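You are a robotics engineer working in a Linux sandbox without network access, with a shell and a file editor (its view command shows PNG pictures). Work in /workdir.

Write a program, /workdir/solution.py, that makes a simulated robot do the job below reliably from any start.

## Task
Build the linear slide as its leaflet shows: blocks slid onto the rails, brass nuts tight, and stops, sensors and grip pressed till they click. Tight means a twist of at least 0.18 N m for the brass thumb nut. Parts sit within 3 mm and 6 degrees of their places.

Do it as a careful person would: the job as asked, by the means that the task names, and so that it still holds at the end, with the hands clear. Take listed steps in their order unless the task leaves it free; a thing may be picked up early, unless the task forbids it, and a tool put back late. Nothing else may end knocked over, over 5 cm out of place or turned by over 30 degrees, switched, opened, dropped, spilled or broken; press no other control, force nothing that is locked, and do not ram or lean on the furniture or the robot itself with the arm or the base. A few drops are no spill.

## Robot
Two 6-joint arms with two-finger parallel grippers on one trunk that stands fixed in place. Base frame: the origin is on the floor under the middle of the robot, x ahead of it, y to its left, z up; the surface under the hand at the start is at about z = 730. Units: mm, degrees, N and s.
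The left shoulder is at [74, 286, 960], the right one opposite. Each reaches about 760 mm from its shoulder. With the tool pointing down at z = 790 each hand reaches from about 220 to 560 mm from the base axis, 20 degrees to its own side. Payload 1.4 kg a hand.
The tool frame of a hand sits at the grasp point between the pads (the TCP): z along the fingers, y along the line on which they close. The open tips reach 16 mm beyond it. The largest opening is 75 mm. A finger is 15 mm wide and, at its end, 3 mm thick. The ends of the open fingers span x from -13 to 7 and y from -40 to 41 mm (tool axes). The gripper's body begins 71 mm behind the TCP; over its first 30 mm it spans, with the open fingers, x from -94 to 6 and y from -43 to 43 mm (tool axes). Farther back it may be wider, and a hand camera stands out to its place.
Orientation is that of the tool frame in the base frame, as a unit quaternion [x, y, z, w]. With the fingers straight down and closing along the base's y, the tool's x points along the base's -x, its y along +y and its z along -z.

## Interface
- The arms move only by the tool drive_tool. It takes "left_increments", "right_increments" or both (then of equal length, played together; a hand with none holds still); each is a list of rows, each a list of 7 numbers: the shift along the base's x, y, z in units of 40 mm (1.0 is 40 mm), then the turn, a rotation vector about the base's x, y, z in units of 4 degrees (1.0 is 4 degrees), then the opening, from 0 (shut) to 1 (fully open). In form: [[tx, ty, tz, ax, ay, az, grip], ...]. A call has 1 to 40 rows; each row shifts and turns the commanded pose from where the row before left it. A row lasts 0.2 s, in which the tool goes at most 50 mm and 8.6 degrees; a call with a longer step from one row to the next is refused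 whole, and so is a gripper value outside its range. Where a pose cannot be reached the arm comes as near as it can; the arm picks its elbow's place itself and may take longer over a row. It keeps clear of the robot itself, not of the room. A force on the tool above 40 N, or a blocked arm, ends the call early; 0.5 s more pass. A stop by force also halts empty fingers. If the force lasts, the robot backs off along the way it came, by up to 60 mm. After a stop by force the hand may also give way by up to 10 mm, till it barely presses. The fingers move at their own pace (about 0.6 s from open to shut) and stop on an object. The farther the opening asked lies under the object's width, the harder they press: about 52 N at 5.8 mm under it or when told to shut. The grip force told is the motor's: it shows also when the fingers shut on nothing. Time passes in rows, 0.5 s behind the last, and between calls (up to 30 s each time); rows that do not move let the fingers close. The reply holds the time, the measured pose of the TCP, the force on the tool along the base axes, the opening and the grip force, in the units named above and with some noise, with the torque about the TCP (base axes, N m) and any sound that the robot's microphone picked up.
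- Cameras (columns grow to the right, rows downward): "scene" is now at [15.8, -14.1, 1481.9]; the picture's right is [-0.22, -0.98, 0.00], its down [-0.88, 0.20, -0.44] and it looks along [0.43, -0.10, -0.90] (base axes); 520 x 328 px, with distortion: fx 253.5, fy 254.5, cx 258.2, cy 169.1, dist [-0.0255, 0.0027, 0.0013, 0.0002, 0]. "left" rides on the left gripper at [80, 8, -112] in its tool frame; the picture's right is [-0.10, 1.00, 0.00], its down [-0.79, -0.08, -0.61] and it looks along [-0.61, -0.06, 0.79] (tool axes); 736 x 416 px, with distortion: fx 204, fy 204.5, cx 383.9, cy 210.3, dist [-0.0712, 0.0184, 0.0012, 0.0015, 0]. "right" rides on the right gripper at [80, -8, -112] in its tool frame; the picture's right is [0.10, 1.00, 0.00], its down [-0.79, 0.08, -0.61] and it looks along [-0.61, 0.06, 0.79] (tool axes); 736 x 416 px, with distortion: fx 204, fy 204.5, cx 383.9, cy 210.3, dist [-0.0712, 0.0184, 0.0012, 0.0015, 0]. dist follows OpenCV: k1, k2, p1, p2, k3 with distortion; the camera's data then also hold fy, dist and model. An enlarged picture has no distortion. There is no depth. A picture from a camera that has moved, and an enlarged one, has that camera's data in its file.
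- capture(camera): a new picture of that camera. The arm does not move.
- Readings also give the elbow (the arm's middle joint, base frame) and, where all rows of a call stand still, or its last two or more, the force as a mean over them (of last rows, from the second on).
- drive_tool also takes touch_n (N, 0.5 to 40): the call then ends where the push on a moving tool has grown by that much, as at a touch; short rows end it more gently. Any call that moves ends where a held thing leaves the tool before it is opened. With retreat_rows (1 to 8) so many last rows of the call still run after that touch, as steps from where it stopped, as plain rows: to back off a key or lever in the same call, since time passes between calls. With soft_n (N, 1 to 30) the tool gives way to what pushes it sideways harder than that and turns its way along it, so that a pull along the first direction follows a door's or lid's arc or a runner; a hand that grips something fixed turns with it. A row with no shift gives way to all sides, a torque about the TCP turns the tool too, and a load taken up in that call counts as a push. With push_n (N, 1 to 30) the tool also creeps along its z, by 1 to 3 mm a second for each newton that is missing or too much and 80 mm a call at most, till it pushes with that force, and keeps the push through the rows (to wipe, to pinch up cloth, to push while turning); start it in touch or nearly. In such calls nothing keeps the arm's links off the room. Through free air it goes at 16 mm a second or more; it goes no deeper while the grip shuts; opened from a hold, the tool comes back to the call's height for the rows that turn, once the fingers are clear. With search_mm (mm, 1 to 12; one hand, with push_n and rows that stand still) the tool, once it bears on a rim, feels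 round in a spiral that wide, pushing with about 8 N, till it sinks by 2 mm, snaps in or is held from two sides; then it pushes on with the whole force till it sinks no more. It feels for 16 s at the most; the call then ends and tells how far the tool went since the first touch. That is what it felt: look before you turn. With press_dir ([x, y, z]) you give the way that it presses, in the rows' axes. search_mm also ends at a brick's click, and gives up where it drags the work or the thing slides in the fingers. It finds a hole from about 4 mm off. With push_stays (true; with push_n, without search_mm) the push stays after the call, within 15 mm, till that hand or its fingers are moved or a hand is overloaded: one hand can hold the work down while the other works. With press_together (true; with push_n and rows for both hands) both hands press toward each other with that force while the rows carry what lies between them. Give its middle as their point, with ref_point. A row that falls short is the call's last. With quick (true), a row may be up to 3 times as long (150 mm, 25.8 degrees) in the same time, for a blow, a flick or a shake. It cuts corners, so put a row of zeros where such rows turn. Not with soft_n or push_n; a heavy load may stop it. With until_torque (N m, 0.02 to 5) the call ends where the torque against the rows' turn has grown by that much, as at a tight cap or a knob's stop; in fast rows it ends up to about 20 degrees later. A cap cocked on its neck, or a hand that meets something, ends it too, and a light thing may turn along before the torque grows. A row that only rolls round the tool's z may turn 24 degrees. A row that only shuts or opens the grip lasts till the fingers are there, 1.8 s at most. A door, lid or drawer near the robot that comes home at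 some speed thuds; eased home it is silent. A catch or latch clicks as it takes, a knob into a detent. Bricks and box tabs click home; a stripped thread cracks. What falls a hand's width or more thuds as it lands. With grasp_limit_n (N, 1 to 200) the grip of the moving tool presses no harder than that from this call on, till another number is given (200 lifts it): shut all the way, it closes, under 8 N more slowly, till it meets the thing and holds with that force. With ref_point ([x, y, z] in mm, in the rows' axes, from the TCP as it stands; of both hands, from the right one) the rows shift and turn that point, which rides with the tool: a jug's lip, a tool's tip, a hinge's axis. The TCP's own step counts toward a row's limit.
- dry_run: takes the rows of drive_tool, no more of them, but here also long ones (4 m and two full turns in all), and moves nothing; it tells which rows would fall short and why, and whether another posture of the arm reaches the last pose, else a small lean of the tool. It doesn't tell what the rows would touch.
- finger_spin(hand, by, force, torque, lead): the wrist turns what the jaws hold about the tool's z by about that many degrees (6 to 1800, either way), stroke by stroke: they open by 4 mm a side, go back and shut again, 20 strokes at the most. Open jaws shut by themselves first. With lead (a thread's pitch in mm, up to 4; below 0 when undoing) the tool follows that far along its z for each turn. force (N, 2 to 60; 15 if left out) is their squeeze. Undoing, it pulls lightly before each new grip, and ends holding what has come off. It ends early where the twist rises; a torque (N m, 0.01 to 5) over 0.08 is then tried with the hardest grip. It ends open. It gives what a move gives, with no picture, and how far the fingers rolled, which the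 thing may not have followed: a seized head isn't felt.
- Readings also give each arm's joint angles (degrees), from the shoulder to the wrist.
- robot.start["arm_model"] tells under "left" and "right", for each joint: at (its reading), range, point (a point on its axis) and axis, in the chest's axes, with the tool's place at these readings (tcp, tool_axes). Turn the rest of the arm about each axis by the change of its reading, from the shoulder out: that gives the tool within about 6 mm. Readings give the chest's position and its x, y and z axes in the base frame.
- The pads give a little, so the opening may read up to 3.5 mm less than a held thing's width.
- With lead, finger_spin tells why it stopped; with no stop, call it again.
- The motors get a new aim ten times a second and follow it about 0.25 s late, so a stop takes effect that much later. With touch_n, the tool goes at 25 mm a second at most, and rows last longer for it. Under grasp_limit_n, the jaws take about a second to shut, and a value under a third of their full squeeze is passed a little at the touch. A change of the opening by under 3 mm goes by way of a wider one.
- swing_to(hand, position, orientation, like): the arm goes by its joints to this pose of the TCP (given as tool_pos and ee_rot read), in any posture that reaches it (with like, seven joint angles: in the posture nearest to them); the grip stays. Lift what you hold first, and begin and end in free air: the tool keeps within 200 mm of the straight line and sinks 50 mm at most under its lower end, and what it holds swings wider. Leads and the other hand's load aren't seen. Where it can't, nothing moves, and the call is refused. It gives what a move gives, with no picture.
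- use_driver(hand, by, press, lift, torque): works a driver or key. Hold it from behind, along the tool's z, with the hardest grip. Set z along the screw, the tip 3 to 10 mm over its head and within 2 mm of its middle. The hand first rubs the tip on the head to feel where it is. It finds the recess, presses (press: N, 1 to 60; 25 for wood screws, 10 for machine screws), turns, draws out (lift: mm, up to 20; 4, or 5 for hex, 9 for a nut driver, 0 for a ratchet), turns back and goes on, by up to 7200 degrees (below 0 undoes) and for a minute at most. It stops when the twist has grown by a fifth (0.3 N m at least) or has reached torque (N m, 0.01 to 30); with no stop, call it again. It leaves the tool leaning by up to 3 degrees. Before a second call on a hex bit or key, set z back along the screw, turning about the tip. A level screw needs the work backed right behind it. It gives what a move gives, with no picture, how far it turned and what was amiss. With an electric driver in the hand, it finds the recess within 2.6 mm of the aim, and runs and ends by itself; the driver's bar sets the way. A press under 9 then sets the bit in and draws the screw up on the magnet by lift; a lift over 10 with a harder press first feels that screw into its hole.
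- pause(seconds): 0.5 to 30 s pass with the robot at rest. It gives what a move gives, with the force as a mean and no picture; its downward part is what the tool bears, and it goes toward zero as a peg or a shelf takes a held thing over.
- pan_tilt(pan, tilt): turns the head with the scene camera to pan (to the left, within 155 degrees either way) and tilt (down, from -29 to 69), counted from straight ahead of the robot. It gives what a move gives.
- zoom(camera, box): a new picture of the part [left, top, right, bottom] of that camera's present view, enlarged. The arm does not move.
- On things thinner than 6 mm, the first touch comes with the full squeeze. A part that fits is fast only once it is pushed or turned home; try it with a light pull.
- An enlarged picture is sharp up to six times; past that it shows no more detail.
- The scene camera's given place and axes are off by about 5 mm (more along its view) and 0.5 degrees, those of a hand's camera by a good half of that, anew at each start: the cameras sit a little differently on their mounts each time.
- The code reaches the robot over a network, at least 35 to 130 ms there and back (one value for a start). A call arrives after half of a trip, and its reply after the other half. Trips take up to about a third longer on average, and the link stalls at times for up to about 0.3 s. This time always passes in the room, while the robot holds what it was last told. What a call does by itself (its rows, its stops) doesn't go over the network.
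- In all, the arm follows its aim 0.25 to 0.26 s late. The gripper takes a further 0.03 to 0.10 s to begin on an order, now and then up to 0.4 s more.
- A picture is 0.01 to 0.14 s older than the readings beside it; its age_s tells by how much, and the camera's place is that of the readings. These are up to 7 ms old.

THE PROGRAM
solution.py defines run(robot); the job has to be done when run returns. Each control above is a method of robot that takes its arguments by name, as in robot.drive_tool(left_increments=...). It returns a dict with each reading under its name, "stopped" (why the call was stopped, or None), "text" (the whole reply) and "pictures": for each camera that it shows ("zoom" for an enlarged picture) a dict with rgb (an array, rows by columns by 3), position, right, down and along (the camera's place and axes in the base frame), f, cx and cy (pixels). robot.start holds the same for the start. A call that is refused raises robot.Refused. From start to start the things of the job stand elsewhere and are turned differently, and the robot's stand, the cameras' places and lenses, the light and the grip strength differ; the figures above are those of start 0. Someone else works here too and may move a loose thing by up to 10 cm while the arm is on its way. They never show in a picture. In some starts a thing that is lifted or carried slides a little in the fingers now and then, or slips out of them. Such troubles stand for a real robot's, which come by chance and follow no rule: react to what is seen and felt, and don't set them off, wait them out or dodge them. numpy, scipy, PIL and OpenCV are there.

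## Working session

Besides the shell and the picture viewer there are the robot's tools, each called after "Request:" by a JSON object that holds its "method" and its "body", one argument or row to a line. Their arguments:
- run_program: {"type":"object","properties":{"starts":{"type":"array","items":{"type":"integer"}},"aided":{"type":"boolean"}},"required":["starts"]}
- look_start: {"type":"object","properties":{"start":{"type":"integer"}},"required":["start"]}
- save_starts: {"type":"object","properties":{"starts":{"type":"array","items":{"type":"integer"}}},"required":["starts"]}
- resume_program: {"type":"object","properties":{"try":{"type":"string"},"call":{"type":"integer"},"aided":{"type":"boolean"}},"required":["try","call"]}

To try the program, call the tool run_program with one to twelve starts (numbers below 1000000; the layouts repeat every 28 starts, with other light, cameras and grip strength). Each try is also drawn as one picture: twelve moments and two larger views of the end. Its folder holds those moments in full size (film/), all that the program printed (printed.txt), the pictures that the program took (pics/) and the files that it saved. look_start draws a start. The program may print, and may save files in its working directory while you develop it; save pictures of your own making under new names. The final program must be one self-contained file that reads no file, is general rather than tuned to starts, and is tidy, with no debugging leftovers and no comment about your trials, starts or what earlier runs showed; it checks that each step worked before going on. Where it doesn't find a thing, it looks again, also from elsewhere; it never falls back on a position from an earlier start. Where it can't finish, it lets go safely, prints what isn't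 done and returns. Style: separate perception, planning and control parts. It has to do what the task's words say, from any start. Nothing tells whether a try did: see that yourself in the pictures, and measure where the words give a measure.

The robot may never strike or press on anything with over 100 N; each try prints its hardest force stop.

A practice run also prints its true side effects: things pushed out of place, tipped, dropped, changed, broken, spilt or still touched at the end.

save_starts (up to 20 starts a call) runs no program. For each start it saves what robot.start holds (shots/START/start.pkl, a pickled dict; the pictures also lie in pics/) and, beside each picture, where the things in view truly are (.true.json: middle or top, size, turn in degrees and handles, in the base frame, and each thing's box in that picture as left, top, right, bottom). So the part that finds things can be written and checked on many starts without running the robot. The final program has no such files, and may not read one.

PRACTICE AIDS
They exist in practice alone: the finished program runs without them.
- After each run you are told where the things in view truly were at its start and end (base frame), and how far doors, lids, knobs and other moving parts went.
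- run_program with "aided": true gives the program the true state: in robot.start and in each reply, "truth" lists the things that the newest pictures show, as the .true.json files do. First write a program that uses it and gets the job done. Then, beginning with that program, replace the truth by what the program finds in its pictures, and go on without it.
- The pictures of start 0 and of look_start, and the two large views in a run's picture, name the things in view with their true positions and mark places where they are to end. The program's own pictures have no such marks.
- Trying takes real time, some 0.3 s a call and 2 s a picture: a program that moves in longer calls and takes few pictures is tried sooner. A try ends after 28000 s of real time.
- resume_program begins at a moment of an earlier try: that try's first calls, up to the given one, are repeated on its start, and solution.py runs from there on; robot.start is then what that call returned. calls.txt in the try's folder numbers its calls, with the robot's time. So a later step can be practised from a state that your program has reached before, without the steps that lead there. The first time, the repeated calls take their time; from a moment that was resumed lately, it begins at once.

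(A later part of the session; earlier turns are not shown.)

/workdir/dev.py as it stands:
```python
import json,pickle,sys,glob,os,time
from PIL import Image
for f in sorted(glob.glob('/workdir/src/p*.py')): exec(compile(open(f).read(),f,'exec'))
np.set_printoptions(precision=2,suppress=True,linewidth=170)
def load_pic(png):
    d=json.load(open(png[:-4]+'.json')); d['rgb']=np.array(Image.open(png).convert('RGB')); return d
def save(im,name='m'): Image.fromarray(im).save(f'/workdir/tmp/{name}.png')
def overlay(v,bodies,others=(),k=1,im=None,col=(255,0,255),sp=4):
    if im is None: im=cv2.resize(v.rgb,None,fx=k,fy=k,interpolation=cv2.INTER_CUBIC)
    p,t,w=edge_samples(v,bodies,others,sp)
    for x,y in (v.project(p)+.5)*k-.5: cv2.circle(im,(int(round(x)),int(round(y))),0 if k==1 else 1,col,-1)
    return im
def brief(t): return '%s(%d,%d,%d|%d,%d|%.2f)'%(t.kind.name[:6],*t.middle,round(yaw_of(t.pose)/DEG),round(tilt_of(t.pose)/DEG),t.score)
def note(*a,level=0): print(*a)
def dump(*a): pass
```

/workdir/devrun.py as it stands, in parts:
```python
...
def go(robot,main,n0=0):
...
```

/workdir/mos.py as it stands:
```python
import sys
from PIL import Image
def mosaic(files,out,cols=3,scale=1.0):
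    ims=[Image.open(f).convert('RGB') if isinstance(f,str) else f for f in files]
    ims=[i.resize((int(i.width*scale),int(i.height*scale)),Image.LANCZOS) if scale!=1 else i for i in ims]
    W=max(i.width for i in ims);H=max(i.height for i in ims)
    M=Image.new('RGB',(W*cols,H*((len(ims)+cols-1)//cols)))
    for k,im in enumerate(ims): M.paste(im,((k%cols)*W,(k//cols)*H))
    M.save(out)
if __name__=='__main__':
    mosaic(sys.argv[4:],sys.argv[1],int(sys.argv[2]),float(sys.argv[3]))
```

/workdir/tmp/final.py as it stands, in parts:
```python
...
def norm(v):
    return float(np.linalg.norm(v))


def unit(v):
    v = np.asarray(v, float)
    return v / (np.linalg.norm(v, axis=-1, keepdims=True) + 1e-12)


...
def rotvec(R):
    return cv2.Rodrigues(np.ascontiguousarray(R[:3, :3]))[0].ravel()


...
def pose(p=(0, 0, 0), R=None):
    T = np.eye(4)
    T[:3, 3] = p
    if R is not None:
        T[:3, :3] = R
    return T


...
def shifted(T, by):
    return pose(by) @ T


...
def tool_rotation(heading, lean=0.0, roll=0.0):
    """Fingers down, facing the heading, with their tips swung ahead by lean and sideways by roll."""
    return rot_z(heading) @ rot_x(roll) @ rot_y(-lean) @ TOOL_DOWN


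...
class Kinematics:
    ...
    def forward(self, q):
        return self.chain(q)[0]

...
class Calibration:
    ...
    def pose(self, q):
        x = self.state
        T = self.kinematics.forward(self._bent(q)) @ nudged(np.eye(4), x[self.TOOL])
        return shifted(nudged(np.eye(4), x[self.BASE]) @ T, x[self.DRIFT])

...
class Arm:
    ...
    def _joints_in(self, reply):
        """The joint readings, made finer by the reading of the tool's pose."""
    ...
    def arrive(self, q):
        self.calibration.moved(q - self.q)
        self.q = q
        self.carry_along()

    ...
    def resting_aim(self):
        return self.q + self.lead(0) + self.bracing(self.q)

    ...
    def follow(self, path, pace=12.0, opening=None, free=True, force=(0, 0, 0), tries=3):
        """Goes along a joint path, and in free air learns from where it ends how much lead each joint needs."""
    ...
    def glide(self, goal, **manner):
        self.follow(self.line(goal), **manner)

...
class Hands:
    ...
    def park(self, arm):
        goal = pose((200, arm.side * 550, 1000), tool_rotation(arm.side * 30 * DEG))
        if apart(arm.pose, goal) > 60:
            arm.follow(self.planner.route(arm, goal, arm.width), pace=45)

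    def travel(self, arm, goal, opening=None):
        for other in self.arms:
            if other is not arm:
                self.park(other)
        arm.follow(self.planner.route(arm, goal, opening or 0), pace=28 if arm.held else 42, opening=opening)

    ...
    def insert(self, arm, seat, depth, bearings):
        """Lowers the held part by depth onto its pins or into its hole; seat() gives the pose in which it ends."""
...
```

```bash
cd /workdir && ./L 019_start0 0 110 | tail -32 | cut -c1-200; echo; ./L 019_start1 0 70 | cut -c1-200
```

```text
38 46 offer [-2.19 -1.8 -7.38] [-0.4 0.4 0.0] across 0.48
39 48 dipped [1.02 0.64 -0.0]
40 50 sunk [2.38 1.42 1.4] 0
41 50 see bed 1 0.94 347 [-0.22 -0.0 -0.4] [-0. 0.0 -0.0] chi 1
41 50 held rail 1.00 181 [-0.01 -0.0 0.0] [-0.0 -0.0 0.]
41 50 in [0.65 0.59 0.7] [0. 0.0 -0.0]
44 54 see bed 1 0.96 367 [0.45 0.4 1.4] [0.0 -0.0 -0.] chi 6
44 54 measure rail 1.00 227 [0.31 0.4 0.2] [0.0 0.1 -0.0]
44 54 seated rail [0.41 -0.29 0.2] 0.12
44 54 SITE rail [0. -36. 14.]
44 54 LEG rail(202,23,737|88,0|0.97) left site cost 10.3 hold [0. 0. 11.] y head -92 -90 lean 50 50 [365.7 -17.48 744.]
47 64 see rail 1 0.85 156 [8.07 -7.5 7.1] [-0.7 -1.3 0.5] chi 6
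52 79 settle [-3.22 -8.17 -82.3] 4
53 79 see rail 1 1.00 185 [-0.19 -3.8 1.3] [-0.4 -0.1 0.1] chi 2
58 95 settle [-12.59 4.31 -89.1] 4
59 95 see rail 1 1.00 174 [-0.13 -0.1 0.5] [-0.0 -0. 0.0] chi 0
64 111 settle [-2.66 -7.24 -83.9] 4
65 113 closed 0.00 16
67 116 TROUBLE the rail was not caught between the fingers
68 116 search left []
80 121 SITE rail [0. -36. 14.]
80 121 LEG rail(202,23,737|88,0|0.97) left site cost 10.4 hold [0. 0. 11.] y head -92 -90 lean 50 50 [365.7 -17.48 744.]
82 128 see rail 1 0.09 21 [0.22 0.7 -0.3] [0.0 -0.0 0.0] chi 0
82 128 TROUBLE the rail is not where it was seen
83 128 search left []
95 130 SITE rail [0. -36. 14.]
95 130 LEG rail(202,23,737|88,0|0.97) left site cost 10.4 hold [0. 0. 11.] y head -92 -90 lean 50 50 [365.7 -17.48 744.]
97 137 see rail 1 0.00 0 [0. 0. 0.] [0. 0. 0.] chi 0
97 137 TROUBLE the rail is not where it was seen
98 137 search left []
110 140 SITE rail [0. -36. 14.]
110 140 LEG rail(202,23,737|88,0|0.97) left site cost 10.4 hold [0. 0. 11.] y head -92 -90 lean 50 50 [365.7 -17.48 744.]

2 4 fingers left 0.98 314.00 [1.4 1.8 -7.7]
4 7 fingers right 1.00 333.00 [3.4 1.8 -1.8]
17 17 orient left [0.88] [-9.56 6.6 -10.9] [1.4 4.3 0.7]
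17 17 see bed 17 0.88 947 [0.54 -0.0 -0.1] [0.0 0.0 -0.0] chi 0
18 17 search left ['rail(178,204,737|87,0|0.95)', 'block(196,-53,740|164,0|0.95)', 'stop(180,-210,759|0,0|0.92)', 'grip(262,227,743|0,0|0.98)']
21 23 orient right [0.94] [1.53 -2.6 -1.8] [0.2 0.8 -0.8]
21 23 see bed 21 0.94 996 [0.07 0.0 0.0] [0. 0. -0.0] chi 0
22 23 search right []
22 23 SITE rail [0. 36. 14.]
22 23 LEG rail(218,154,737|90,0|0.98) right site cost 1.0 hold [0. 0. 11.] y head 90 90 lean 15 15 [440.08 29.37 744.]
24 27 see rail 1 1.00 262 [-3.6 6.93 7.2] [1.0 -0.2 -0.0] chi 5
29 37 settle [-2.33 -3.77 -34.3] 4
30 37 see rail 1 1.00 231 [-1.78 1.1 0.3] [0.1 -0. 0.2] chi 1
35 46 settle [-1.67 -1.58 -32.1] 4
36 46 see rail 1 1.00 222 [-0.39 -0.2 0.3] [0.0 -0. 0.0] chi 0
41 55 settle [-2.05 -2.35 -32.5] 4
42 56 closed 0.00 16
44 59 TROUBLE the rail was not caught between the fingers
45 59 search right []
57 66 SITE rail [0. 36. 14.]
57 66 LEG rail(218,154,737|90,0|0.98) right site cost 1.0 hold [0. 0. 11.] y head 90 90 lean 15 15 [440.08 29.37 744.]
59 72 see rail 1 0.00 0 [0. 0. 0.] [0. 0. 0.] chi 0
59 72 TROUBLE the rail is not where it was seen
60 72 search left ['grip(262,232,743|0,0|0.84)']
```

```bash
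cd /workdir && ./L 019_start3 0 130 | cut -c1-200 | head -70
```

```text
2 4 fingers left 0.58 328.00 [0.1 2.1 1.4]
4 6 fingers right 0.98 315.00 [-3.7 1.7 -0.4]
14 15 orient left [0.92] [-2.73 -0.8 5.1] [-1.4 1.9 2.2]
14 15 see bed 21 0.92 704 [-0.22 0.0 -0.1] [0.0 0.0 0.0] chi 0
15 15 search left []
18 21 orient right [0.93] [15.81 -0.3 18.3] [2.4 -2.2 -2.2]
18 21 see bed 21 0.93 602 [0.27 0.6 0.1] [-0. -0.0 0.0] chi 0
19 21 search right []
19 21 SITE rail [0. 36. 14.]
19 21 LEG rail(378,27,737|91,0|0.97) left site cost 2.1 hold [0. 0. 11.] y head -89 -90 lean 25 25 [540.33 80.56 744.]
22 29 see rail 1 0.90 230 [1.69 0.8 -1.7] [0.3 0.0 -0.0] chi 1
24 32 settle [0.09 -0.08 0.6] 2
25 32 see rail 1 0.84 233 [0.39 0.2 0.5] [-0.1 -0.0 0.1] chi 1
27 34 settle [-0.69 0.15 -0.9] 2
28 34 see rail 1 0.84 237 [0.13 0.1 0.3] [-0.1 -0. -0.0] chi 1
28 34 settle [-0.11 -0.02 -0.3] 0
29 36 closed 15.40 16
32 40 see bed 1 0.73 403 [3.54 1.4 -0.8] [-0.4 -0.6 -0.0] chi 6
32 40 held rail 0.73 210 [-0.64 -1.6 -0.3] [-0.1 -0.1 -0.1]
34 42 see bed 1 0.73 376 [0.27 0.5 -0.3] [-0.0 -0.0 0.0] chi 2
34 42 held rail 0.74 195 [-0.1 -0.28 0.2] [-0.0 -0.0 0.1]
34 42 offer [-1.9 0.99 -8.39] [-0.0 -0.0 0.1] across 1.09
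35 43 offer [-6.67 2.57 -9.7] [0.3 0.9 -0.0] across 3.50
36 44 offer [-6.49 2.44 -9.1] [0.2 0.8 -0.0] across 3.48
37 46 offer [-3.99 1.51 -2.2] [-0.0 0.1 -0.0] across 3.39
38 47 offer [-2.95 1.14 -2.4] [-0.0 -0.0 -0.0] across 2.20
39 48 offer [-0.18 0.09 -2.0] [-0.3 -0.6 0.0] across 0.62
40 50 dipped [-0.83 0.32 -0.2]
41 51 rub [-0.3 -1.05 -0.7] (0, 0)
42 52 rub [-0.29 -1.03 -0.7] (1.6, 0)
43 54 rub [-0.1 -0.84 -0.79] (-1.6, 0)
44 55 rub [-0.35 -0.67 -0.8] (0, 1.3)
45 56 rub [-0.36 -0.69 -0.9] (0, -1.3)
46 57 rub [-0.4 -1.3 -0.92] (3, 0)
47 58 rub [-0.09 -1.16 -0.8] (-3, 0)
48 59 sunk [-1.16 0.45 10.2] 0
49 59 see bed 1 0.71 365 [-0.01 0.5 -0.4] [0.0 0.0 -0.0] chi 1
49 59 held rail 0.81 176 [0.24 0. -0.2] [0.0 0.2 0.0]
49 59 in [-1.48 0.39 10.6] [0.5 0.9 -0.1]
52 63 see bed 1 0.75 388 [0.76 0.2 1.5] [-0.1 -0.1 0.0] chi 4
52 63 held rail 0.74 202 [-0.2 -0.03 0.2] [-0.0 0.0 0.0]
54 64 see bed 1 0.77 385 [0.02 0.3 -0.2] [-0.0 0.0 0.0] chi 0
54 64 held rail 0.73 204 [-0.06 -0. -0.0] [0.0 0.0 -0.0]
54 64 offer [-7.43 4.28 -15.8] [0.7 1.3 0.0] across 3.02
55 65 offer [-3.56 2.33 -11.3] [0.2 0.4 0.0] across 0.89
56 66 offer [0.86 0.81 -0.2] [-0.2 -0.8 0.0] across 1.22
57 68 offer [0.55 0.91 -0.6] [-0.1 -0.7 0.0] across 1.14
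58 69 offer [0.49 0.9 -0.81] [-0.1 -0.7 0.0] across 1.11
59 70 offer [-0.83 1.41 -4.3] [-0. -0.3 0.0] across 1.10
60 71 offer [-3.02 2.02 -4.2] [0.1 0.1 0.0] across 2.06
61 72 offer [-1.96 1.27 -4.] [-0.0 -0.1 -0.] across 0.87
62 74 offer [-0.6 0.21 -3.76] [-0.3 -0.4 -0.0] across 0.84
63 75 offer [-0.81 0.46 -3.9] [-0.2 -0.3 -0.0] across 0.64
64 76 dipped [-0.15 -0.08 1.7]
65 78 rub [0.75 1.44 0.1] (0, 0)
66 79 rub [0.34 1.03 -0.2] (1.6, 0)
67 80 rub [0.51 0.94 -0.2] (-1.6, 0)
68 82 rub [0.11 0.77 -0.6] (0, 1.3)
69 83 rub [0.23 1.29 -0.4] (0, -1.3)
70 84 rub [0.54 0.78 -0.5] (3, 0)
71 85 rub [0.74 0.99 -0.5] (-3, 0)
72 86 sunk [0.81 -0.27 10.2] 0
73 86 see bed 1 0.75 366 [-0.39 0.7 -0.7] [0.0 0.0 -0.0] chi 1
73 86 held rail 0.79 178 [0.15 0.0 -0.0] [-0. 0.3 0.0]
73 86 in [0.85 -0.57 10.6] [0.5 0.3 -0.1]
76 90 see bed 1 0.91 382 [1.12 2.0 0.5] [-0.1 -0.0 0.1] chi 8
76 90 held rail 0.74 200 [0.03 0.0 0.1] [-0.0 -0.0 -0.0]
78 91 see bed 1 0.91 374 [-0.02 0.4 0.1] [-0.0 -0.0 -0.0] chi 2
78 91 held rail 0.74 197 [-0.04 -0. -0.0] [-0.0 0.0 0.0]
78 91 offer [-2.44 0.96 -8.4] [0.2 0.1 -0.] across 0.61
```

```bash
cd /workdir && awk -F'[| ]' '$2>=23 && $2<=28' runs/019_start1/log.txt | cut -c1-420; echo;  awk -F'[| ]' '$2>=45 && $2<=50' runs/019_start0/log.txt | cut -c1-420; cat show.py crop.py; ls runs/019_start3/pics | head -20
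```

```text
2|23 27    > right hand out of reach, approached as far as the arm can: row 13 (row 13: the arm would meet the robot's body; short by 9.0 mm and 2.0 degrees) / right joints allow a turn about the tool's z of: [140.0, -30.0]
1|23 27 follow r run [ 57.67  33.93   2.66 -28.91   2.21  31.38] miss [ 0.56  3.22  2.16 -5.89 -0.27  0.82] lead [ 0.48  1.25  0.97 -0.93  0.75  0.83] q [ 69.6   47.92 -17.09 -43.71   5.9   18.22] 42 True None
0|24 27   see rail 1 1.00 262 [-3.6   6.93  7.22] [ 1.07 -0.22 -0.05] chi 5
2|25 30    > right joints allow a turn about the tool's z of: [140.0, -10.0]
1|25 30 follow r run [ 0.99  4.84  3.33 -9.76 -0.36  0.19] miss [ 0.92  3.69  3.42 -5.54  0.11 -0.06] lead [ 0.55  1.35  1.07 -1.03 -0.72  0.93] q [ 69.87  49.1  -17.21 -48.01   5.51  18.51] 12.00 True None
2|26 32    > right joints allow a turn about the tool's z of: [140.0, -10.0]
1|26 32 follow r run [ 0.92  3.69  3.42 -5.54  0.    0.  ] miss [ 0.7   3.59  2.24 -4.61 -0.08  0.11] lead [ 0.75  1.55  1.27 -1.23  0.02  0.04] q [ 70.09  49.2  -16.04 -48.93   5.59  18.4 ] 12.00 True None
2|27 33    > right joints allow a turn about the tool's z of: [140.0, -10.0]
1|27 33 follow r run [ 0.69  3.59  2.26 -4.61 -0.06  0.  ] miss [ 0.47  3.44  2.25 -4.65  0.24  0.  ] lead [ 0.92  1.75  1.47 -1.43 -0.69  0.04] q [ 70.31  49.35 -16.03 -48.89   5.3   18.4 ] 12.00 True None
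2|28 35    > right joints allow a turn about the tool's z of: [140.0, 0.0]
1|28 35 follow r run [ 0.47  3.44  2.26 -4.63  0.22  0.  ] miss [ 0.29  3.41  1.92 -4.05 -0.06  0.21] lead [ 1.04  1.95  1.65 -1.55  0.74  0.04] q [ 70.49  49.38 -15.7  -49.48   5.57  18.19] 12.00 True None

2|45 59    > right joints allow a turn about the tool's z of: [150.0, -90.0]
1|45 59 follow r run [-94.86 -36.28   7.13  38.69 -11.78 -23.89] miss [-0.11  0.55 -0.12 -0.03 -0.14  0.12] lead [-0.44 -1.88  0.71  1.03 -0.66 -0.85] q [-57.9   10.98  -3.01 -12.     0.4   25.81] 45 True None
1|45 59 route 3.2 z 1002
2|46 64    > left hand out of reach, approached as far as the arm can: row 18 (row 18: the arm would meet the robot's body; short by 26.0 mm and 3.0 degrees) / left joints allow a turn about the tool's z of: [80.0, -160.0]
1|46 64 follow l run [-105.6    23.96   70.87 -114.73  -32.33   -4.68] miss [ -1.97  24.06   8.19 -32.84  -1.05  -0.23] lead [-0.45  1.34  0.92 -0.9  -0.77 -0.84] q [-47.19  -9.77  60.4  -91.51 -33.09 -31.53] 42 True None
0|47 64   see rail 1 0.85 156 [ 8.07 -7.5   7.19] [-0.73 -1.32  0.51] chi 6
2|48 67    > left joints allow a turn about the tool's z of: [60.0, -20.0]
1|48 67 follow l run [ -2.96  32.58   8.24 -42.32   0.23   0.59] miss [ -2.06  27.74   5.38 -33.13  -0.85  -0.33] lead [-0.55  1.44  1.02 -1.    0.63  0.85] q [ -47.82   -4.79   63.18 -101.41  -32.3   -30.8 ] 12.00 True None
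2|49 70    > left joints allow a turn about the tool's z of: [50.0, -20.0]
1|49 70 follow l run [ -2.33  27.89   5.39 -33.16  -0.75  -0.21] miss [ -1.95  27.99   4.86 -32.87  -0.66  -0.01] lead [-0.75  1.64  1.22 -1.2  -0.93 -0.89] q [ -48.2    -4.89   63.71 -101.71  -32.39  -30.99] 12.00 True None
2|50 73    > left joints allow a turn about the tool's z of: [50.0, -20.0]
1|50 73 follow l run [ -1.95  27.96   4.87 -32.87  -0.68   0.  ] miss [ -1.56  28.15   4.77 -33.08  -0.58  -0.01] lead [-0.95  1.84  1.42 -1.4  -1.09 -0.07] q [ -48.59   -5.08   63.8  -101.5   -32.49  -30.98] 12.00 True None
"""show.py run_dir call... : overlays of the fits at these calls"""
from dev import *
import devrun
from mos import mosaic
@functools.lru_cache(None)
def pics(d):
    P=sorted((int(os.path.basename(p).split('_')[0]),p) for p in glob.glob(d+'/pics/*.png')); P=[p for n,p in P if n]
    C=[int(l.split()[0]) for l in open(d+'/calls.txt') if l.split()[3] in('zoom','capture')]
    return dict(zip(C[::-1],P[::-1]))
def load(d,f):
    a=devrun.get(f); n=int(os.path.basename(f)[:4]); a[0].rgb=np.array(Image.open(pics(d)[n]).convert('RGB')); return a
if __name__=='__main__':
    d=glob.glob('runs/'+sys.argv[1])[0]; ims=[]
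    for n in map(int,sys.argv[2:]):
        im=np.array(Image.open(pics(d)[n]).convert('RGB')); im=(255*(im/255.)**.7).astype(np.uint8)
        for f in glob.glob(d+'/v/%04d_*.pkl'%n):
            a=load(d,f)
            if len(a)>2: overlay(a[0],a[1],a[2]+[Body(gripper_shape(round(a[4])),a[3])],im=im,col=(0,255,255) if 'held' in f else (255,255,0) if 'meas' in f else (255,0,255))
        cv2.putText(im,str(n),(5,18),0,.6,(255,255,255),2); ims.append(Image.fromarray(im))
    mosaic(ims,'tmp/m.png',2 if len(ims)>1 else 1)
"""crop.py run n,x,y,half ... : enlarged crops with overlays"""
from show import *
d=glob.glob('runs/'+sys.argv[1])[0]; ims=[]
for s in sys.argv[2:]:
    n,x,y,h=map(int,s.split(','));k=int(240/h)
    im=np.array(Image.open(pics(d)[n]).convert('RGB')); im=cv2.resize((255*(im/255.)**.7).astype(np.uint8),None,fx=k,fy=k,interpolation=cv2.INTER_CUBIC)
    for f in glob.glob(d+'/v/%04d_*.pkl'%n):
        a=load(d,f); overlay(a[0],a[1],a[2]+[Body(gripper_shape(round(a[4])),a[3])],k=k,im=im,sp=5,col=(0,255,255) if 'held' in f else (0,0,255) if 'meas' in f else (255,0,255))
        if x<0 and len(a[1])==1 and a[1][0].kind is not BED: x,y=a[0].project(a[1][0].middle).astype(int)
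    ims.append(Image.fromarray(im).crop(((x-h)*k,(y-h)*k,(x+h)*k,(y+h)*k)))
mosaic(ims,'tmp/m.png',min(len(ims),3))
000_left.json
000_left.png
000_right.json
000_right.png
000_scene.json
000_scene.png
002_zoom.json
002_zoom.png
005_zoom.json
005_zoom.png
007_scene.json
007_scene.png
008_zoom.json
008_zoom.png
009_zoom.json
009_zoom.png
010_zoom.json
010_zoom.png
011_zoom.json
011_zoom.png
```

```bash
cd /workdir && grep -h "is now the measured" -r runs/*/log.txt runs/*/printed.txt | cut -c1-400 | head -8; echo; grep -h "out of reach" -r runs/*/log.txt runs/*/printed.txt | cut -c1-260 | head -30; grep -l "dry_run\|swing_to" runs/*/calls.txt; ls old
```

```text
-16.0 [592.1, 113.5, 766.4] [-0.7, 0.9, 0.1] stopped in row 1 (left hand): the arm was blocked (hand on something outside); the commanded pose is now the measured one [504.0, 128.0, 742.0] -90.0 [-2.3  1.5  4.3 18.9 -3.6  0.4]
2|505 739    > right joints allow a turn about the tool's z of: [140.0, -100.0] / stops so far: 1 / stopped in row 9 (right hand): the arm was blocked; the commanded pose is now the measured one
0|505 739 TROUBLE the right arm was stopped: stopped in row 9 (right hand): the arm was blocked; the commanded pose is now the measured one
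2|78 102    > left joints allow a turn about the tool's z of: [120.0, -120.0] / stops so far: 1 / stopped in row 6 (left hand): the arm was blocked; the commanded pose is now the measured one
0|78 102 TROUBLE the left arm was stopped: stopped in row 6 (left hand): the arm was blocked; the commanded pose is now the measured one
2|608 1036    > left joints allow a turn about the tool's z of: [190.0, -50.0] / stopped in row 2 (left hand): the held thing left the tool; the commanded pose is now the measured one
0|608 1036 TROUBLE the left arm was stopped: stopped in row 2 (left hand): the held thing left the tool; the commanded pose is now the measured one
2|78 93    > left joints allow a turn about the tool's z of: [110.0, -130.0] / stopped in row 3 (left hand): the held thing left the tool; the commanded pose is now the measured one

2|46 64    > left hand out of reach, approached as far as the arm can: row 18 (row 18: the arm would meet the robot's body; short by 26.0 mm and 3.0 degrees) / left joints allow a turn about the tool's z of: [80.0, -160.0]
2|69 120    > left hand out of reach, approached as far as the arm can: row 11 (row 11: joint 4 at its end (1 is at the shoulder); short by 11.0 mm and 2.0 degrees) / left joints allow a turn about the tool's z of: [90.0, -150.0]
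2|81 128    > left hand out of reach, approached as far as the arm can: row 2 (row 2: joint 4 at its end (1 is at the shoulder); short by 33.0 mm and 6.0 degrees) / left joints allow a turn about the tool's z of: [90.0, -150.0]
2|84 129    > left hand out of reach, approached as far as the arm can: row 1 (row 1: joint 4 at its end (1 is at the shoulder); short by 46.0 mm and 6.0 degrees) / left joints allow a turn about the tool's z of: [90.0, -150.0]
2|96 137    > left hand out of reach, approached as far as the arm can: row 1 (row 1: joint 4 at its end (1 is at the shoulder); short by 24.0 mm and 4.0 degrees) / left joints allow a turn about the tool's z of: [90.0, -10.0]
2|99 139    > left hand out of reach, approached as far as the arm can: row 1 (row 1: joint 4 at its end (1 is at the shoulder); short by 45.0 mm and 6.0 degrees) / left joints allow a turn about the tool's z of: [90.0, -10.0]
2|111 147    > left hand out of reach, approached as far as the arm can: row 1 (row 1: joint 4 at its end (1 is at the shoulder); short by 24.0 mm and 4.0 degrees) / left joints allow a turn about the tool's z of: [90.0, -10.0]
2|114 148    > left hand out of reach, approached as far as the arm can: row 1 (row 1: joint 4 at its end (1 is at the shoulder); short by 45.0 mm and 6.0 degrees) / left joints allow a turn about the tool's z of: [90.0, -10.0]
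2|126 156    > left hand out of reach, approached as far as the arm can: row 1 (row 1: joint 4 at its end (1 is at the shoulder); short by 36.0 mm and 6.0 degrees) / left joints allow a turn about the tool's z of: [90.0, -10.0]
2|129 158    > left hand out of reach, approached as far as the arm can: row 1 (row 1: joint 4 at its end (1 is at the shoulder); short by 47.0 mm and 6.0 degrees) / left joints allow a turn about the tool's z of: [90.0, -10.0]
2|141 166    > left hand out of reach, approached as far as the arm can: row 1 (row 1: joint 4 at its end (1 is at the shoulder); short by 34.0 mm and 6.0 degrees) / left joints allow a turn about the tool's z of: [90.0, -10.0]
2|144 168    > left hand out of reach, approached as far as the arm can: row 1 (row 1: joint 4 at its end (1 is at the shoulder); short by 48.0 mm and 6.0 degrees) / left joints allow a turn about the tool's z of: [90.0, -10.0]
2|156 176    > left hand out of reach, approached as far as the arm can: row 1 (row 1: joint 4 at its end (1 is at the shoulder); short by 34.0 mm and 6.0 degrees) / left joints allow a turn about the tool's z of: [90.0, -10.0]
2|159 177    > left hand out of reach, approached as far as the arm can: row 1 (row 1: joint 4 at its end (1 is at the shoulder); short by 44.0 mm and 5.0 degrees) / left joints allow a turn about the tool's z of: [90.0, -10.0]
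2|171 185    > left hand out of reach, approached as far as the arm can: row 1 (row 1: joint 4 at its end (1 is at the shoulder); short by 35.0 mm and 6.0 degrees) / left joints allow a turn about the tool's z of: [90.0, 0.0]
2|174 187    > left hand out of reach, approached as far as the arm can: row 1 (row 1: joint 4 at its end (1 is at the shoulder); short by 44.0 mm and 5.0 degrees) / left joints allow a turn about the tool's z of: [90.0, 0.0]
2|186 195    > left hand out of reach, approached as far as the arm can: row 1 (row 1: joint 4 at its end (1 is at the shoulder); short by 36.0 mm and 6.0 degrees) / left joints allow a turn about the tool's z of: [80.0, 0.0]
2|189 196    > left hand out of reach, approached as far as the arm can: row 1 (row 1: joint 4 at its end (1 is at the shoulder); short by 44.0 mm and 5.0 degrees) / left joints allow a turn about the tool's z of: [80.0, 0.0]
2|201 205    > left hand out of reach, approached as far as the arm can: row 1 (row 1: joint 4 at its end (1 is at the shoulder); short by 34.0 mm and 6.0 degrees) / left joints allow a turn about the tool's z of: [80.0, 0.0]
2|203 206    > left hand out of reach, approached as far as the arm can: row 1 (row 1: joint 4 at its end (1 is at the shoulder); short by 45.0 mm and 5.0 degrees) / left joints allow a turn about the tool's z of: [80.0, 0.0]
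2|23 27    > right hand out of reach, approached as far as the arm can: row 13 (row 13: the arm would meet the robot's body; short by 9.0 mm and 2.0 degrees) / right joints allow a turn about the tool's z of: [140.0, -30.0]
2|46 64    > right hand out of reach, approached as far as the arm can: row 22 (row 22: joint 4 at its end (1 is at the shoulder); short by 25.0 mm and 4.0 degrees) / right joints allow a turn about the tool's z of: [150.0, -90.0]
2|58 72    > right hand out of reach, approached as far as the arm can: row 1 (row 1: joint 4 at its end (1 is at the shoulder); short by 20.0 mm and 2.0 degrees) / right joints allow a turn about the tool's z of: [150.0, -100.0]
2|61 73    > right hand out of reach, approached as far as the arm can: row 1 (row 1: joint 4 at its end (1 is at the shoulder); short by 44.0 mm and 7.0 degrees) / right joints allow a turn about the tool's z of: [150.0, -100.0]
2|73 80    > right hand out of reach, approached as far as the arm can: row 1 (row 1: joint 4 at its end (1 is at the shoulder); short by 32.0 mm and 3.0 degrees) / right joints allow a turn about the tool's z of: [140.0, -100.0]
2|76 82    > right hand out of reach, approached as far as the arm can: row 1 (row 1: joint 4 at its end (1 is at the shoulder); short by 45.0 mm and 7.0 degrees) / right joints allow a turn about the tool's z of: [140.0, -100.0]
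2|88 90    > right hand out of reach, approached as far as the arm can: row 1 (row 1: joint 4 at its end (1 is at the shoulder); short by 37.0 mm and 3.0 degrees) / right joints allow a turn about the tool's z of: [140.0, -100.0]
2|91 91    > right hand out of reach, approached as far as the arm can: row 1 (row 1: joint 4 at its end (1 is at the shoulder); short by 48.0 mm and 7.0 degrees) / right joints allow a turn about the tool's z of: [140.0, -100.0]
2|103 99    > right hand out of reach, approached as far as the arm can: row 1 (row 1: joint 4 at its end (1 is at the shoulder); short by 23.0 mm and 2.0 degrees) / right joints allow a turn about the tool's z of: [140.0, -100.0]
2|106 100    > right hand out of reach, approached as far as the arm can: row 1 (row 1: joint 4 at its end (1 is at the shoulder); short by 45.0 mm and 7.0 degrees) / right joints allow a turn about the tool's z of: [140.0, -100.0]
runs/010_start0/calls.txt
runs/011_start0/calls.txt
runs/011_start1/calls.txt
runs/011_start10/calls.txt
runs/011_start11/calls.txt
runs/011_start2/calls.txt
runs/011_start3/calls.txt
runs/011_start4/calls.txt
runs/011_start5/calls.txt
runs/011_start6/calls.txt
runs/011_start7/calls.txt
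runs/011_start8/calls.txt
runs/011_start9/calls.txt
runs/012_start0/calls.txt
runs/012_start1/calls.txt
runs/012_start2/calls.txt
runs/012_start3/calls.txt
a1.py
a2.py
a3.py
a4.py
a5.py
a6.py
a7.py
a8.py
b1.py
b2.py
b3.py
b4.py
b5.py
b6.py
b7.py
b8.py
b9.py
dims.py
src0
src_018
```

```bash
cd /workdir && export OMP_NUM_THREADS=1 && python show.py 019_start3 2 28 34 49
```

```text
(no output)
```

View /workdir/tmp/m.png

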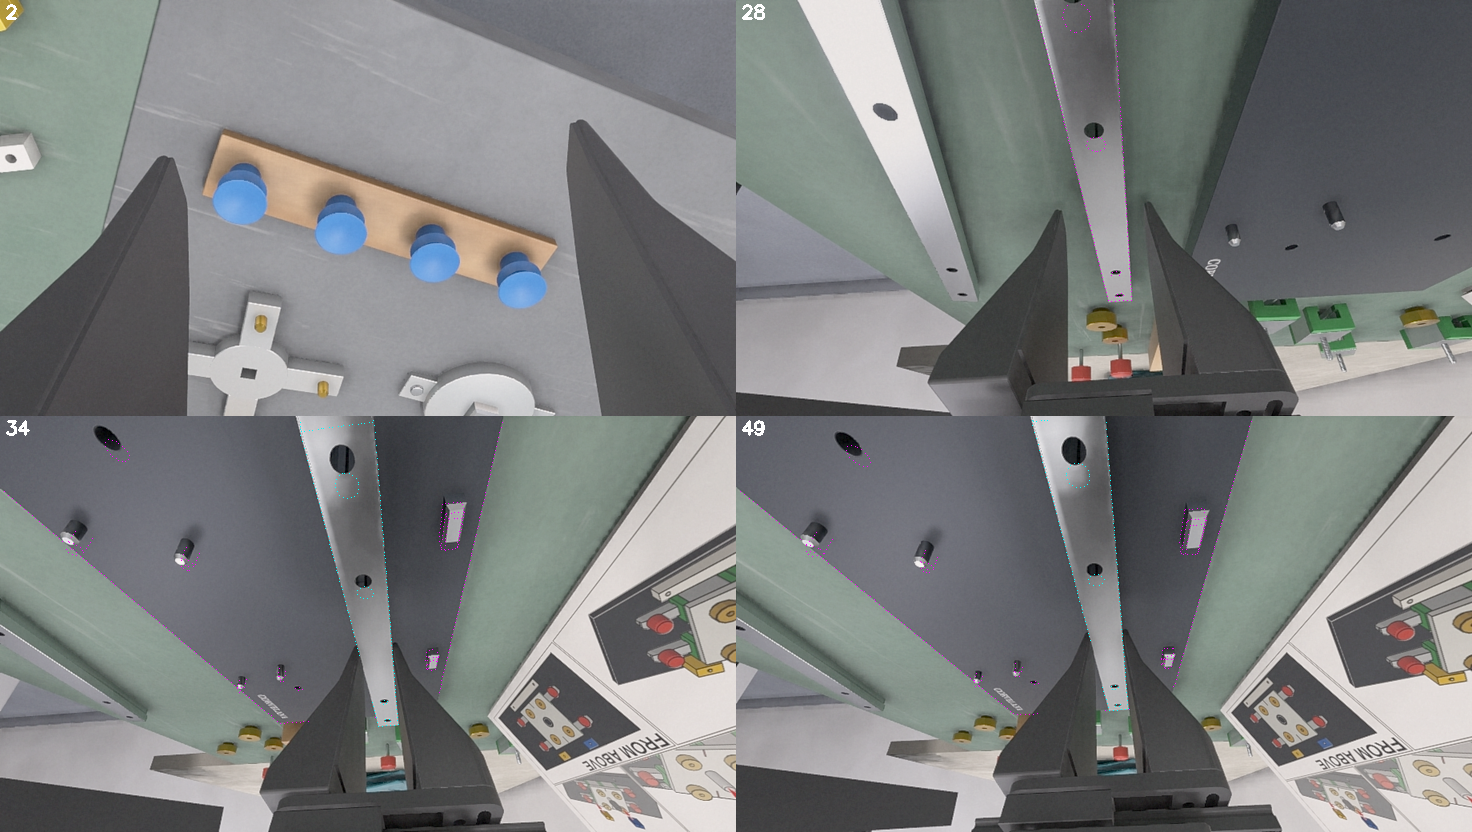

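```bash
cd /workdir && grep -h "dry_run\|swing_to" runs/01[012]_*/calls.txt | awk '{print $4}' | sort | uniq -c; grep -h "dry_run" runs/010_start0/calls.txt | head -3 | cut -c1-300; grep -h -i "row\|reach" runs/010_start0/printed.txt runs/012_start0/printed.txt| head -5 | cut -c1-400; grep -n "dry_run" -r old/*.py *.py | head -5 | cut -c1-250; sed -n 23p runs/019_start1/calls.txt | cut -c1-300; grep -E "^0" runs/019_start4/log.txt | grep -E "SITE|LEG|TROUBLE|STOPPED|HEARD|RAKE|seated| block \[|down|pushed|fingers" | head -40 | cut -c3-170
```

```text
    378 dry_run
20 26.0 s dry_run
21 26.1 s dry_run
22 26.3 s dry_run
old/b2.py:7:        if n=='dry_run':
devrun.py:12:            if name not in('zoom','capture','dry_run'):
23 27.3 s drive_tool
2 3 fingers left 0.99 332.00 [ 6.93  2.03 -3.87]
4 6 fingers right 0.98 332.00 [ 3.53 -0.68 -2.61]
22 23 SITE rail [ 0. 36. 14.]
22 23 LEG rail(272,67,737|91,0|0.97) left site cost 1.1 hold [ 0.  0. 11.] y head -89 -90 lean 10 10 [494.01 127.44 744.  ]
44 53  seated rail [-0.37  0.14  0.78] 0.26
44 53 SITE rail [  0. -36.  14.]
44 53 LEG rail(313,113,737|94,0|0.98) left site cost 1.1 hold [ 0.  0. 11.] y head -86 -90 lean 10 10 [422.01 127.67 744.  ]
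64 76  seated rail [0.16 0.2  1.04] 0.26
64 76 SITE block [-28.2  36.   16. ]
64 76 LEG block(488,-100,740|21,0|0.95) left site cost 5.1 hold [ 0.  0. 33.] y head -54 15 lean 30 30 [494.46 261.43 744.  ]
78 93 TROUBLE the block slipped out of the fingers
80 95 SITE block [-28.2  36.   16. ]
80 95 LEG block(483,-97,741|21,0|0.93) left site cost 5.1 hold [ 0.  0. 33.] y head -54 15 lean 30 30 [494.46 261.43 744.  ]
82 97 TROUBLE the block is not where it was seen
84 99 SITE block [-28.2  36.   16. ]
84 99 LEG block(457,-147,741|21,0|0.90) left site cost 5.5 hold [ 0.  0. 33.] y head -54 15 lean 30 30 [494.46 261.43 744.  ]
119 144  down [ 0.64 -0.73 -0.06]
123 150  block [-133.72   37.19   14.78] 0.98
130 162  pushed [-0.46 54.5  -0.78] tip z 24.70
131 162  block [26.28 37.19 14.78] 0.98
134 165  block [26.28 37.19 14.78] 0.98
134 165 TROUBLE the block did not go where it was pushed
136 167 SITE block [-28.2  36.   16. ]
136 167 LEG block(503,249,755|71,0|0.97) left site cost 5.7 hold [ 0.  0. 33.] y head 26 45 lean 15 15 [494.46 261.43 744.  ]
174 213  down [ 4.05 -0.6   0.23]
178 219  block [-133.53   39.07   14.79] 0.18
185 231  pushed [ 1.12 54.71 -0.79] tip z 26.06
186 231  block [26.47 39.07 14.79] 0.18
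189 234  block [26.47 39.07 14.79] 0.18
189 234 TROUBLE the block did not go where it was pushed
191 236 SITE block [-28.2  36.   16. ]
191 236 LEG block(584,-95,741|90,0|0.97) left site cost 10.9 hold [ 0.  0. 33.] y head -30 -30 lean 50 50 [494.46 261.43 744.  ]
226 296  down [33.66 -4.67 20.56]
230 302  block [-129.53   68.18   14.  ] -0.99
230 302 TROUBLE the block is not where it was seen
232 304 SITE block [-28.2  36.   16. ]
232 304 LEG block(478,-215,740|87,0|0.94) left site cost 11.0 hold [ 0.  0. 33.] y head -33 -30 lean 50 50 [494.46 261.43 744.  ]
265 356  down [ 3.98  1.02 -0.35]
269 363  block [-134.86   39.86   14.  ] -0.03
269 363 TROUBLE the block is not where it was seen
```

```bash
cd /workdir && awk -F'[| ]' '$2>=119 && $2<=134' runs/019_start4/log.txt | grep -v "^2.*joints allow[^/]*$" | cut -c1-250 | sed -E 's/ +/ /g'; export OMP_NUM_THREADS=1; python show.py 019_start4 123 131 134 135
```

```text
1|119 144 follow l run [0. 0.66 0. 0. 0. 0. ] miss [-0. 0.23 -0.09 0.3 0.09 -0.08] lead [0.06 0.75 0.16 0.28 0.1 0.05] q [ -7.52 31.44 23.79 -85.12 10.4 18.38] 4.00 False block
0|119 144 down [ 0.64 -0.73 -0.06]
1|121 147 follow l run [ 0. -3.4 -1.54 4.91 0. 0. ] miss [-0.07 -0.7 -1.1 1.44 0.09 0.01] lead [ 0.06 -2.5 -0.74 1.18 0.1 0.05] q [ -7.56 28.8 23.34 -81.86 10.41 18.39] 12.00 False None
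1|121 147 route 2.0 z 827
1|122 150 follow l run [ 7.12 19.28 0.72 -1.28 -10.7 -18.99] miss [-0.14 -0.95 -1.09 1.95 -0.09 -0.2 ] lead [ 0.41 0.75 1.06 -0.62 -0.62 -0.78] q [ -0.29 46.9 -12.2 -41.31 -0.21 -0.4 ] 42 True None
0|123 150 see bed 3 0.91 590 [-1.23 1.63 -1.86] [ 0.29 0.14 -0.09] chi 4
0|123 150 measure block 0.91 231 [0.65 0.43 0.78] [ 0.1 -0.36 0.96]
0|123 150 block [-133.72 37.19 14.78] 0.98
1|124 151 follow l run [ 0. 1.72 2.39 -4.32 0.24 0.52] miss [ 0.03 -0.93 0.02 0.65 0.02 -0.05] lead [ 0.04 0.75 0.96 -0.52 0.83 0.87] q [ -0.3 49.58 -9.9 -46.19 0.01 0.2 ] 12.00 True None
1|125 153 follow l run [ 0. -0.94 0. 0.65 0.06 0.18] miss [ 0.01 -0.72 0.11 0.45 0.07 0.07] lead [ 0.04 -2.5 0.1 1.27 0.83 0.85] q [ -0.31 49.36 -10. -45.99 0. 0.3 ] 12.00 True None
1|126 154 follow l run [ 0. -0.87 0. 0.5 0.06 0. ] miss [ 0.03 -0.84 -0.05 0.18 0.03 0.03] lead [ 0.04 -2.5 0.1 1.38 0.85 0.04] q [ -0.34 49.33 -9.95 -45.67 0.03 0.28] 12.00 True None
1|127 155 follow l run [ 0. -0.86 0. 0.23 0. 0. ] miss [ 0.09 -0.85 0.02 0.24 0.13 -0. ] lead [ 0.04 -2.5 0.1 1.42 0.12 0.04] q [ -0.44 49.32 -9.97 -45.68 -0.1 0.28] 12.00 True None
1|128 156 follow l run [ 0. -0.86 0. 0.24 0.11 0. ] miss [-0.07 -0.81 -0.03 0.19 -0.01 0.07] lead [ 0.04 -2.5 0.1 1.48 0.86 0.04] q [ -0.36 49.27 -9.94 -45.63 0.02 0.21] 12.00 True None
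0|128 156 settle [ 1.62 -0.63 5.87] 4
1|129 158 follow l run [ 0. 0. 0.55 -1.19 0. 0.14] miss [-0.07 -0.21 0.41 -0.23 0.11 0.05] lead [ 0.04 -0.87 0.96 -0.35 0.11 0.87] q [ -0.29 49.49 -9.8 -46.59 -0.09 0.3 ] 12.00 True None
0|129 158 settle [-1.17 -0.47 -1.31] 1
1|130 162 follow l run [-13.7 2.82 -5.15 2.5 1.27 13.66] miss [ -5.13 -0.1 1.41 -0.63 -13.25 4.66] lead [-0.3 0.75 -0.73 1.51 0.85 0.88] q [ -8.87 52.42 -16.36 -43.47 14.43 9.3 ] 8.00 False None
0|130 162 pushed [-0.46 54.5 -0.78] tip z 24.70
0|131 162 see bed 3 0.63 535 [-2.56 -1.61 0.32] [-0.17 0.31 0.02] chi 7
0|131 162 measure block 0.26 304 [-0.7 3.78 -0.87] [-0.05 0.19 -0.75]
0|131 162 block [26.28 37.19 14.78] 0.98
1|132 163 follow l run [ 0.73 -0.8 0. 0.55 -0.07 -0.75] miss [-0.28 -0.46 -0.18 0.08 -0.02 -0.07] lead [ 0.39 -2.5 0.17 1.51 -0.63 -0.8 ] q [ -7.83 52.19 -16.42 -42.81 14.39 8.69] 12.00 False None
1|133 165 follow l run [ 0. -2.45 -2.28 4.71 0. 0. ] miss [-0.02 -0.94 -0.69 0.22 -0.01 -0.01] lead [ 0.04 -2.5 -0.73 1.51 0.11 0.04] q [ -7.81 50.69 -18.01 -38.32 14.4 8.71] 12.00 False None
0|134 165 see bed 3 0.84 613 [ 0.11 2.06 -0.24] [ 0.28 0.03 -0.06] chi 7
0|134 165 measure block 0.25 347 [0.06 5.65 0.2 ] [-0.06 -0.1 -0.42]
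0|134 165 block [26.28 37.19 14.78] 0.98
0|134 165 TROUBLE the block did not go where it was pushedTraceback (most recent call last):
  File "/workdir/show.py", line 15, in <module>
    im=np.array(Image.open(pics(d)[n]).convert('RGB')); im=(255*(im/255.)**.7).astype(np.uint8)
                           ~~~~~~~^^^
KeyError: 135
```

View /workdir/tmp/m.png

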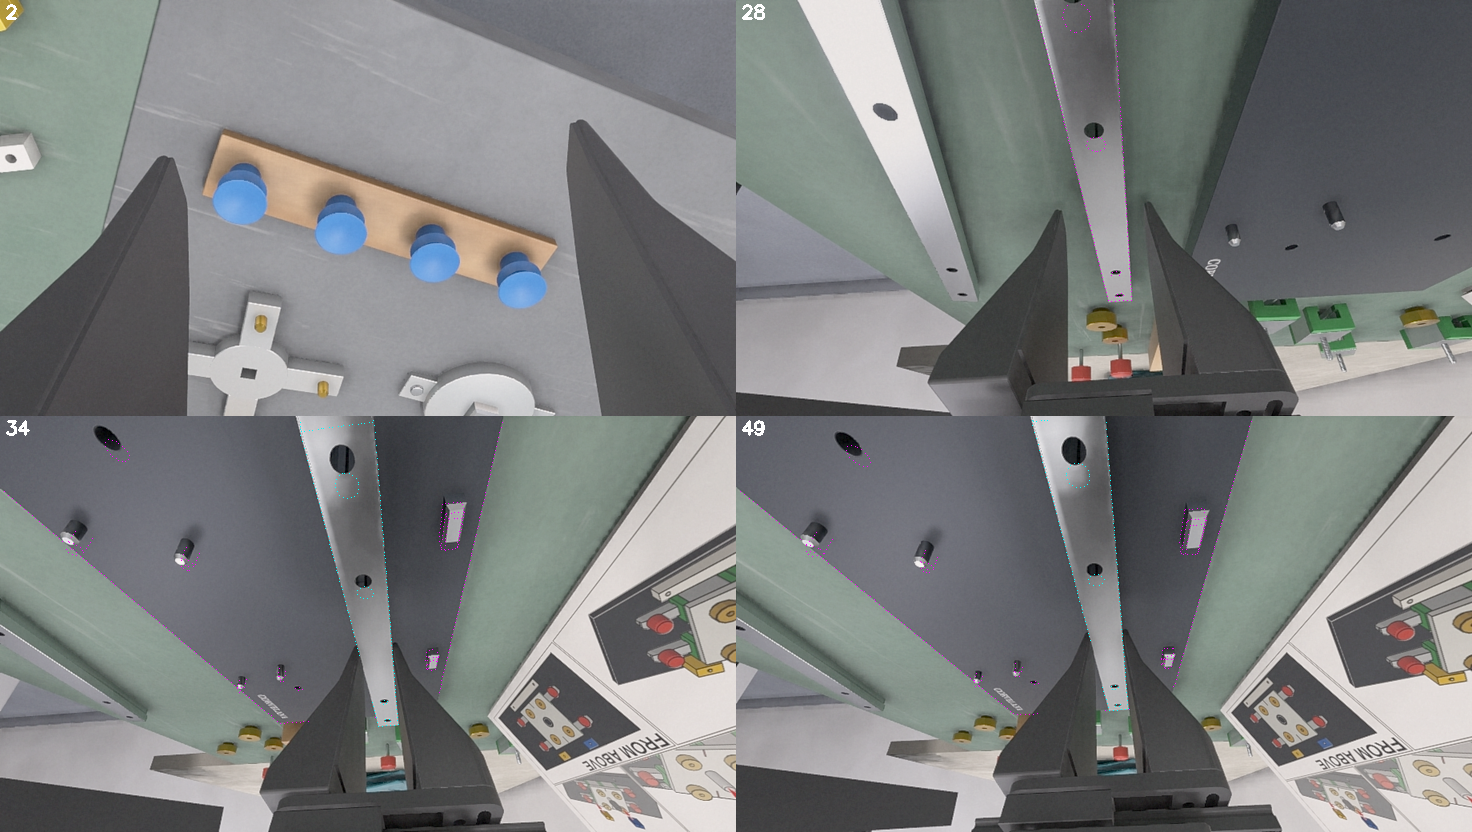

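```bash
cd /workdir && export OMP_NUM_THREADS=1; python show.py 019_start4 123 131 178 186; cat > solution.py <<'E'
import sys; sys.path.insert(0,'/workdir')
import dev,devrun,os
from dev import *
def main(robot):
    job=Job(robot); H=job.hands; arm=H.arms[1]
    H.park(H.arms[0])
    H.travel(arm,pose((400,-200,860),tool_rotation(0,15*DEG)))
    def short(r): return ' / '.join(l for l in r['text'].split('\n') if l and not l.startswith(('left_','right_','chest','head','truth')))[:330]
    def check(tag):
        m=[]
        for s in (1,-1):
            g=arm.q+s*np.array([3,-3,3,-3,3,3])*DEG; arm.follow([g],free=False); m.append((g-arm.q)/DEG)
        print(tag,np.mean(m,0))
    def desync(): 
        r=robot.drive_tool(right_increments=[[.2,.2,.3,.3,0,0,1]]); arm.arrive(arm._joints_in(r))
    def quat(R):
        v=rotvec(R); a=norm(v); return [*(unit(v)*math.sin(a/2)),math.cos(a/2)]
    def swing():
        aim=arm.resting_aim(); T=arm.kinematics.forward(aim); q0=arm.q; t=robot.t
        try:
            r=robot.swing_to(hand='right',position=T[:3,3].tolist(),orientation=quat(T),like=robot.last['right_joint angles'])
        except robot.Refused as e: print('refused',e); return
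        arm.arrive(arm._joints_in(r)); print(short(r),(arm.q-q0)/DEG,r['time']-t); arm.aim,arm.command=aim,T
    check('base'); check('base')
    desync(); check('desync')
    r=robot.dry_run(right_increments=[[0,0,0,0,0,0,1]]); print(r['text'][:300],list(r))
    robot.pause(seconds=0.5); check('pause')
    swing(); check('swing'); desync(); swing(); check('swing')
    desync(); r=robot.drive_tool(right_increments=[[0,0,0,0,0,0,1]],soft_n=30); print(short(r)); arm.arrive(arm._joints_in(r)); check('soft')
    r=robot.drive_tool(right_increments=[[0,0,.02,0,0,0,1]]*8,touch_n=0.5); print(short(r)); arm.arrive(arm._joints_in(r)); arm.aim,arm.command=arm.q,arm.kinematics.forward(arm.q); check('touch')
    swing()
    H.travel(arm,pose((280,-100,830),tool_rotation(90*DEG,15*DEG)))
    r=robot.drive_tool(right_increments=[[-.3,0,0,0,0,0,1]]*8); print(short(r),r['stopped'],r['right_tool_pos']); arm.arrive(arm._joints_in(r))
    swing(); arm.glide(shifted(arm.pose,(90,0,30)),free=False); check('swing at body')
def run(robot): devrun.go(robot,main)
E
```

```text
(no output)
```

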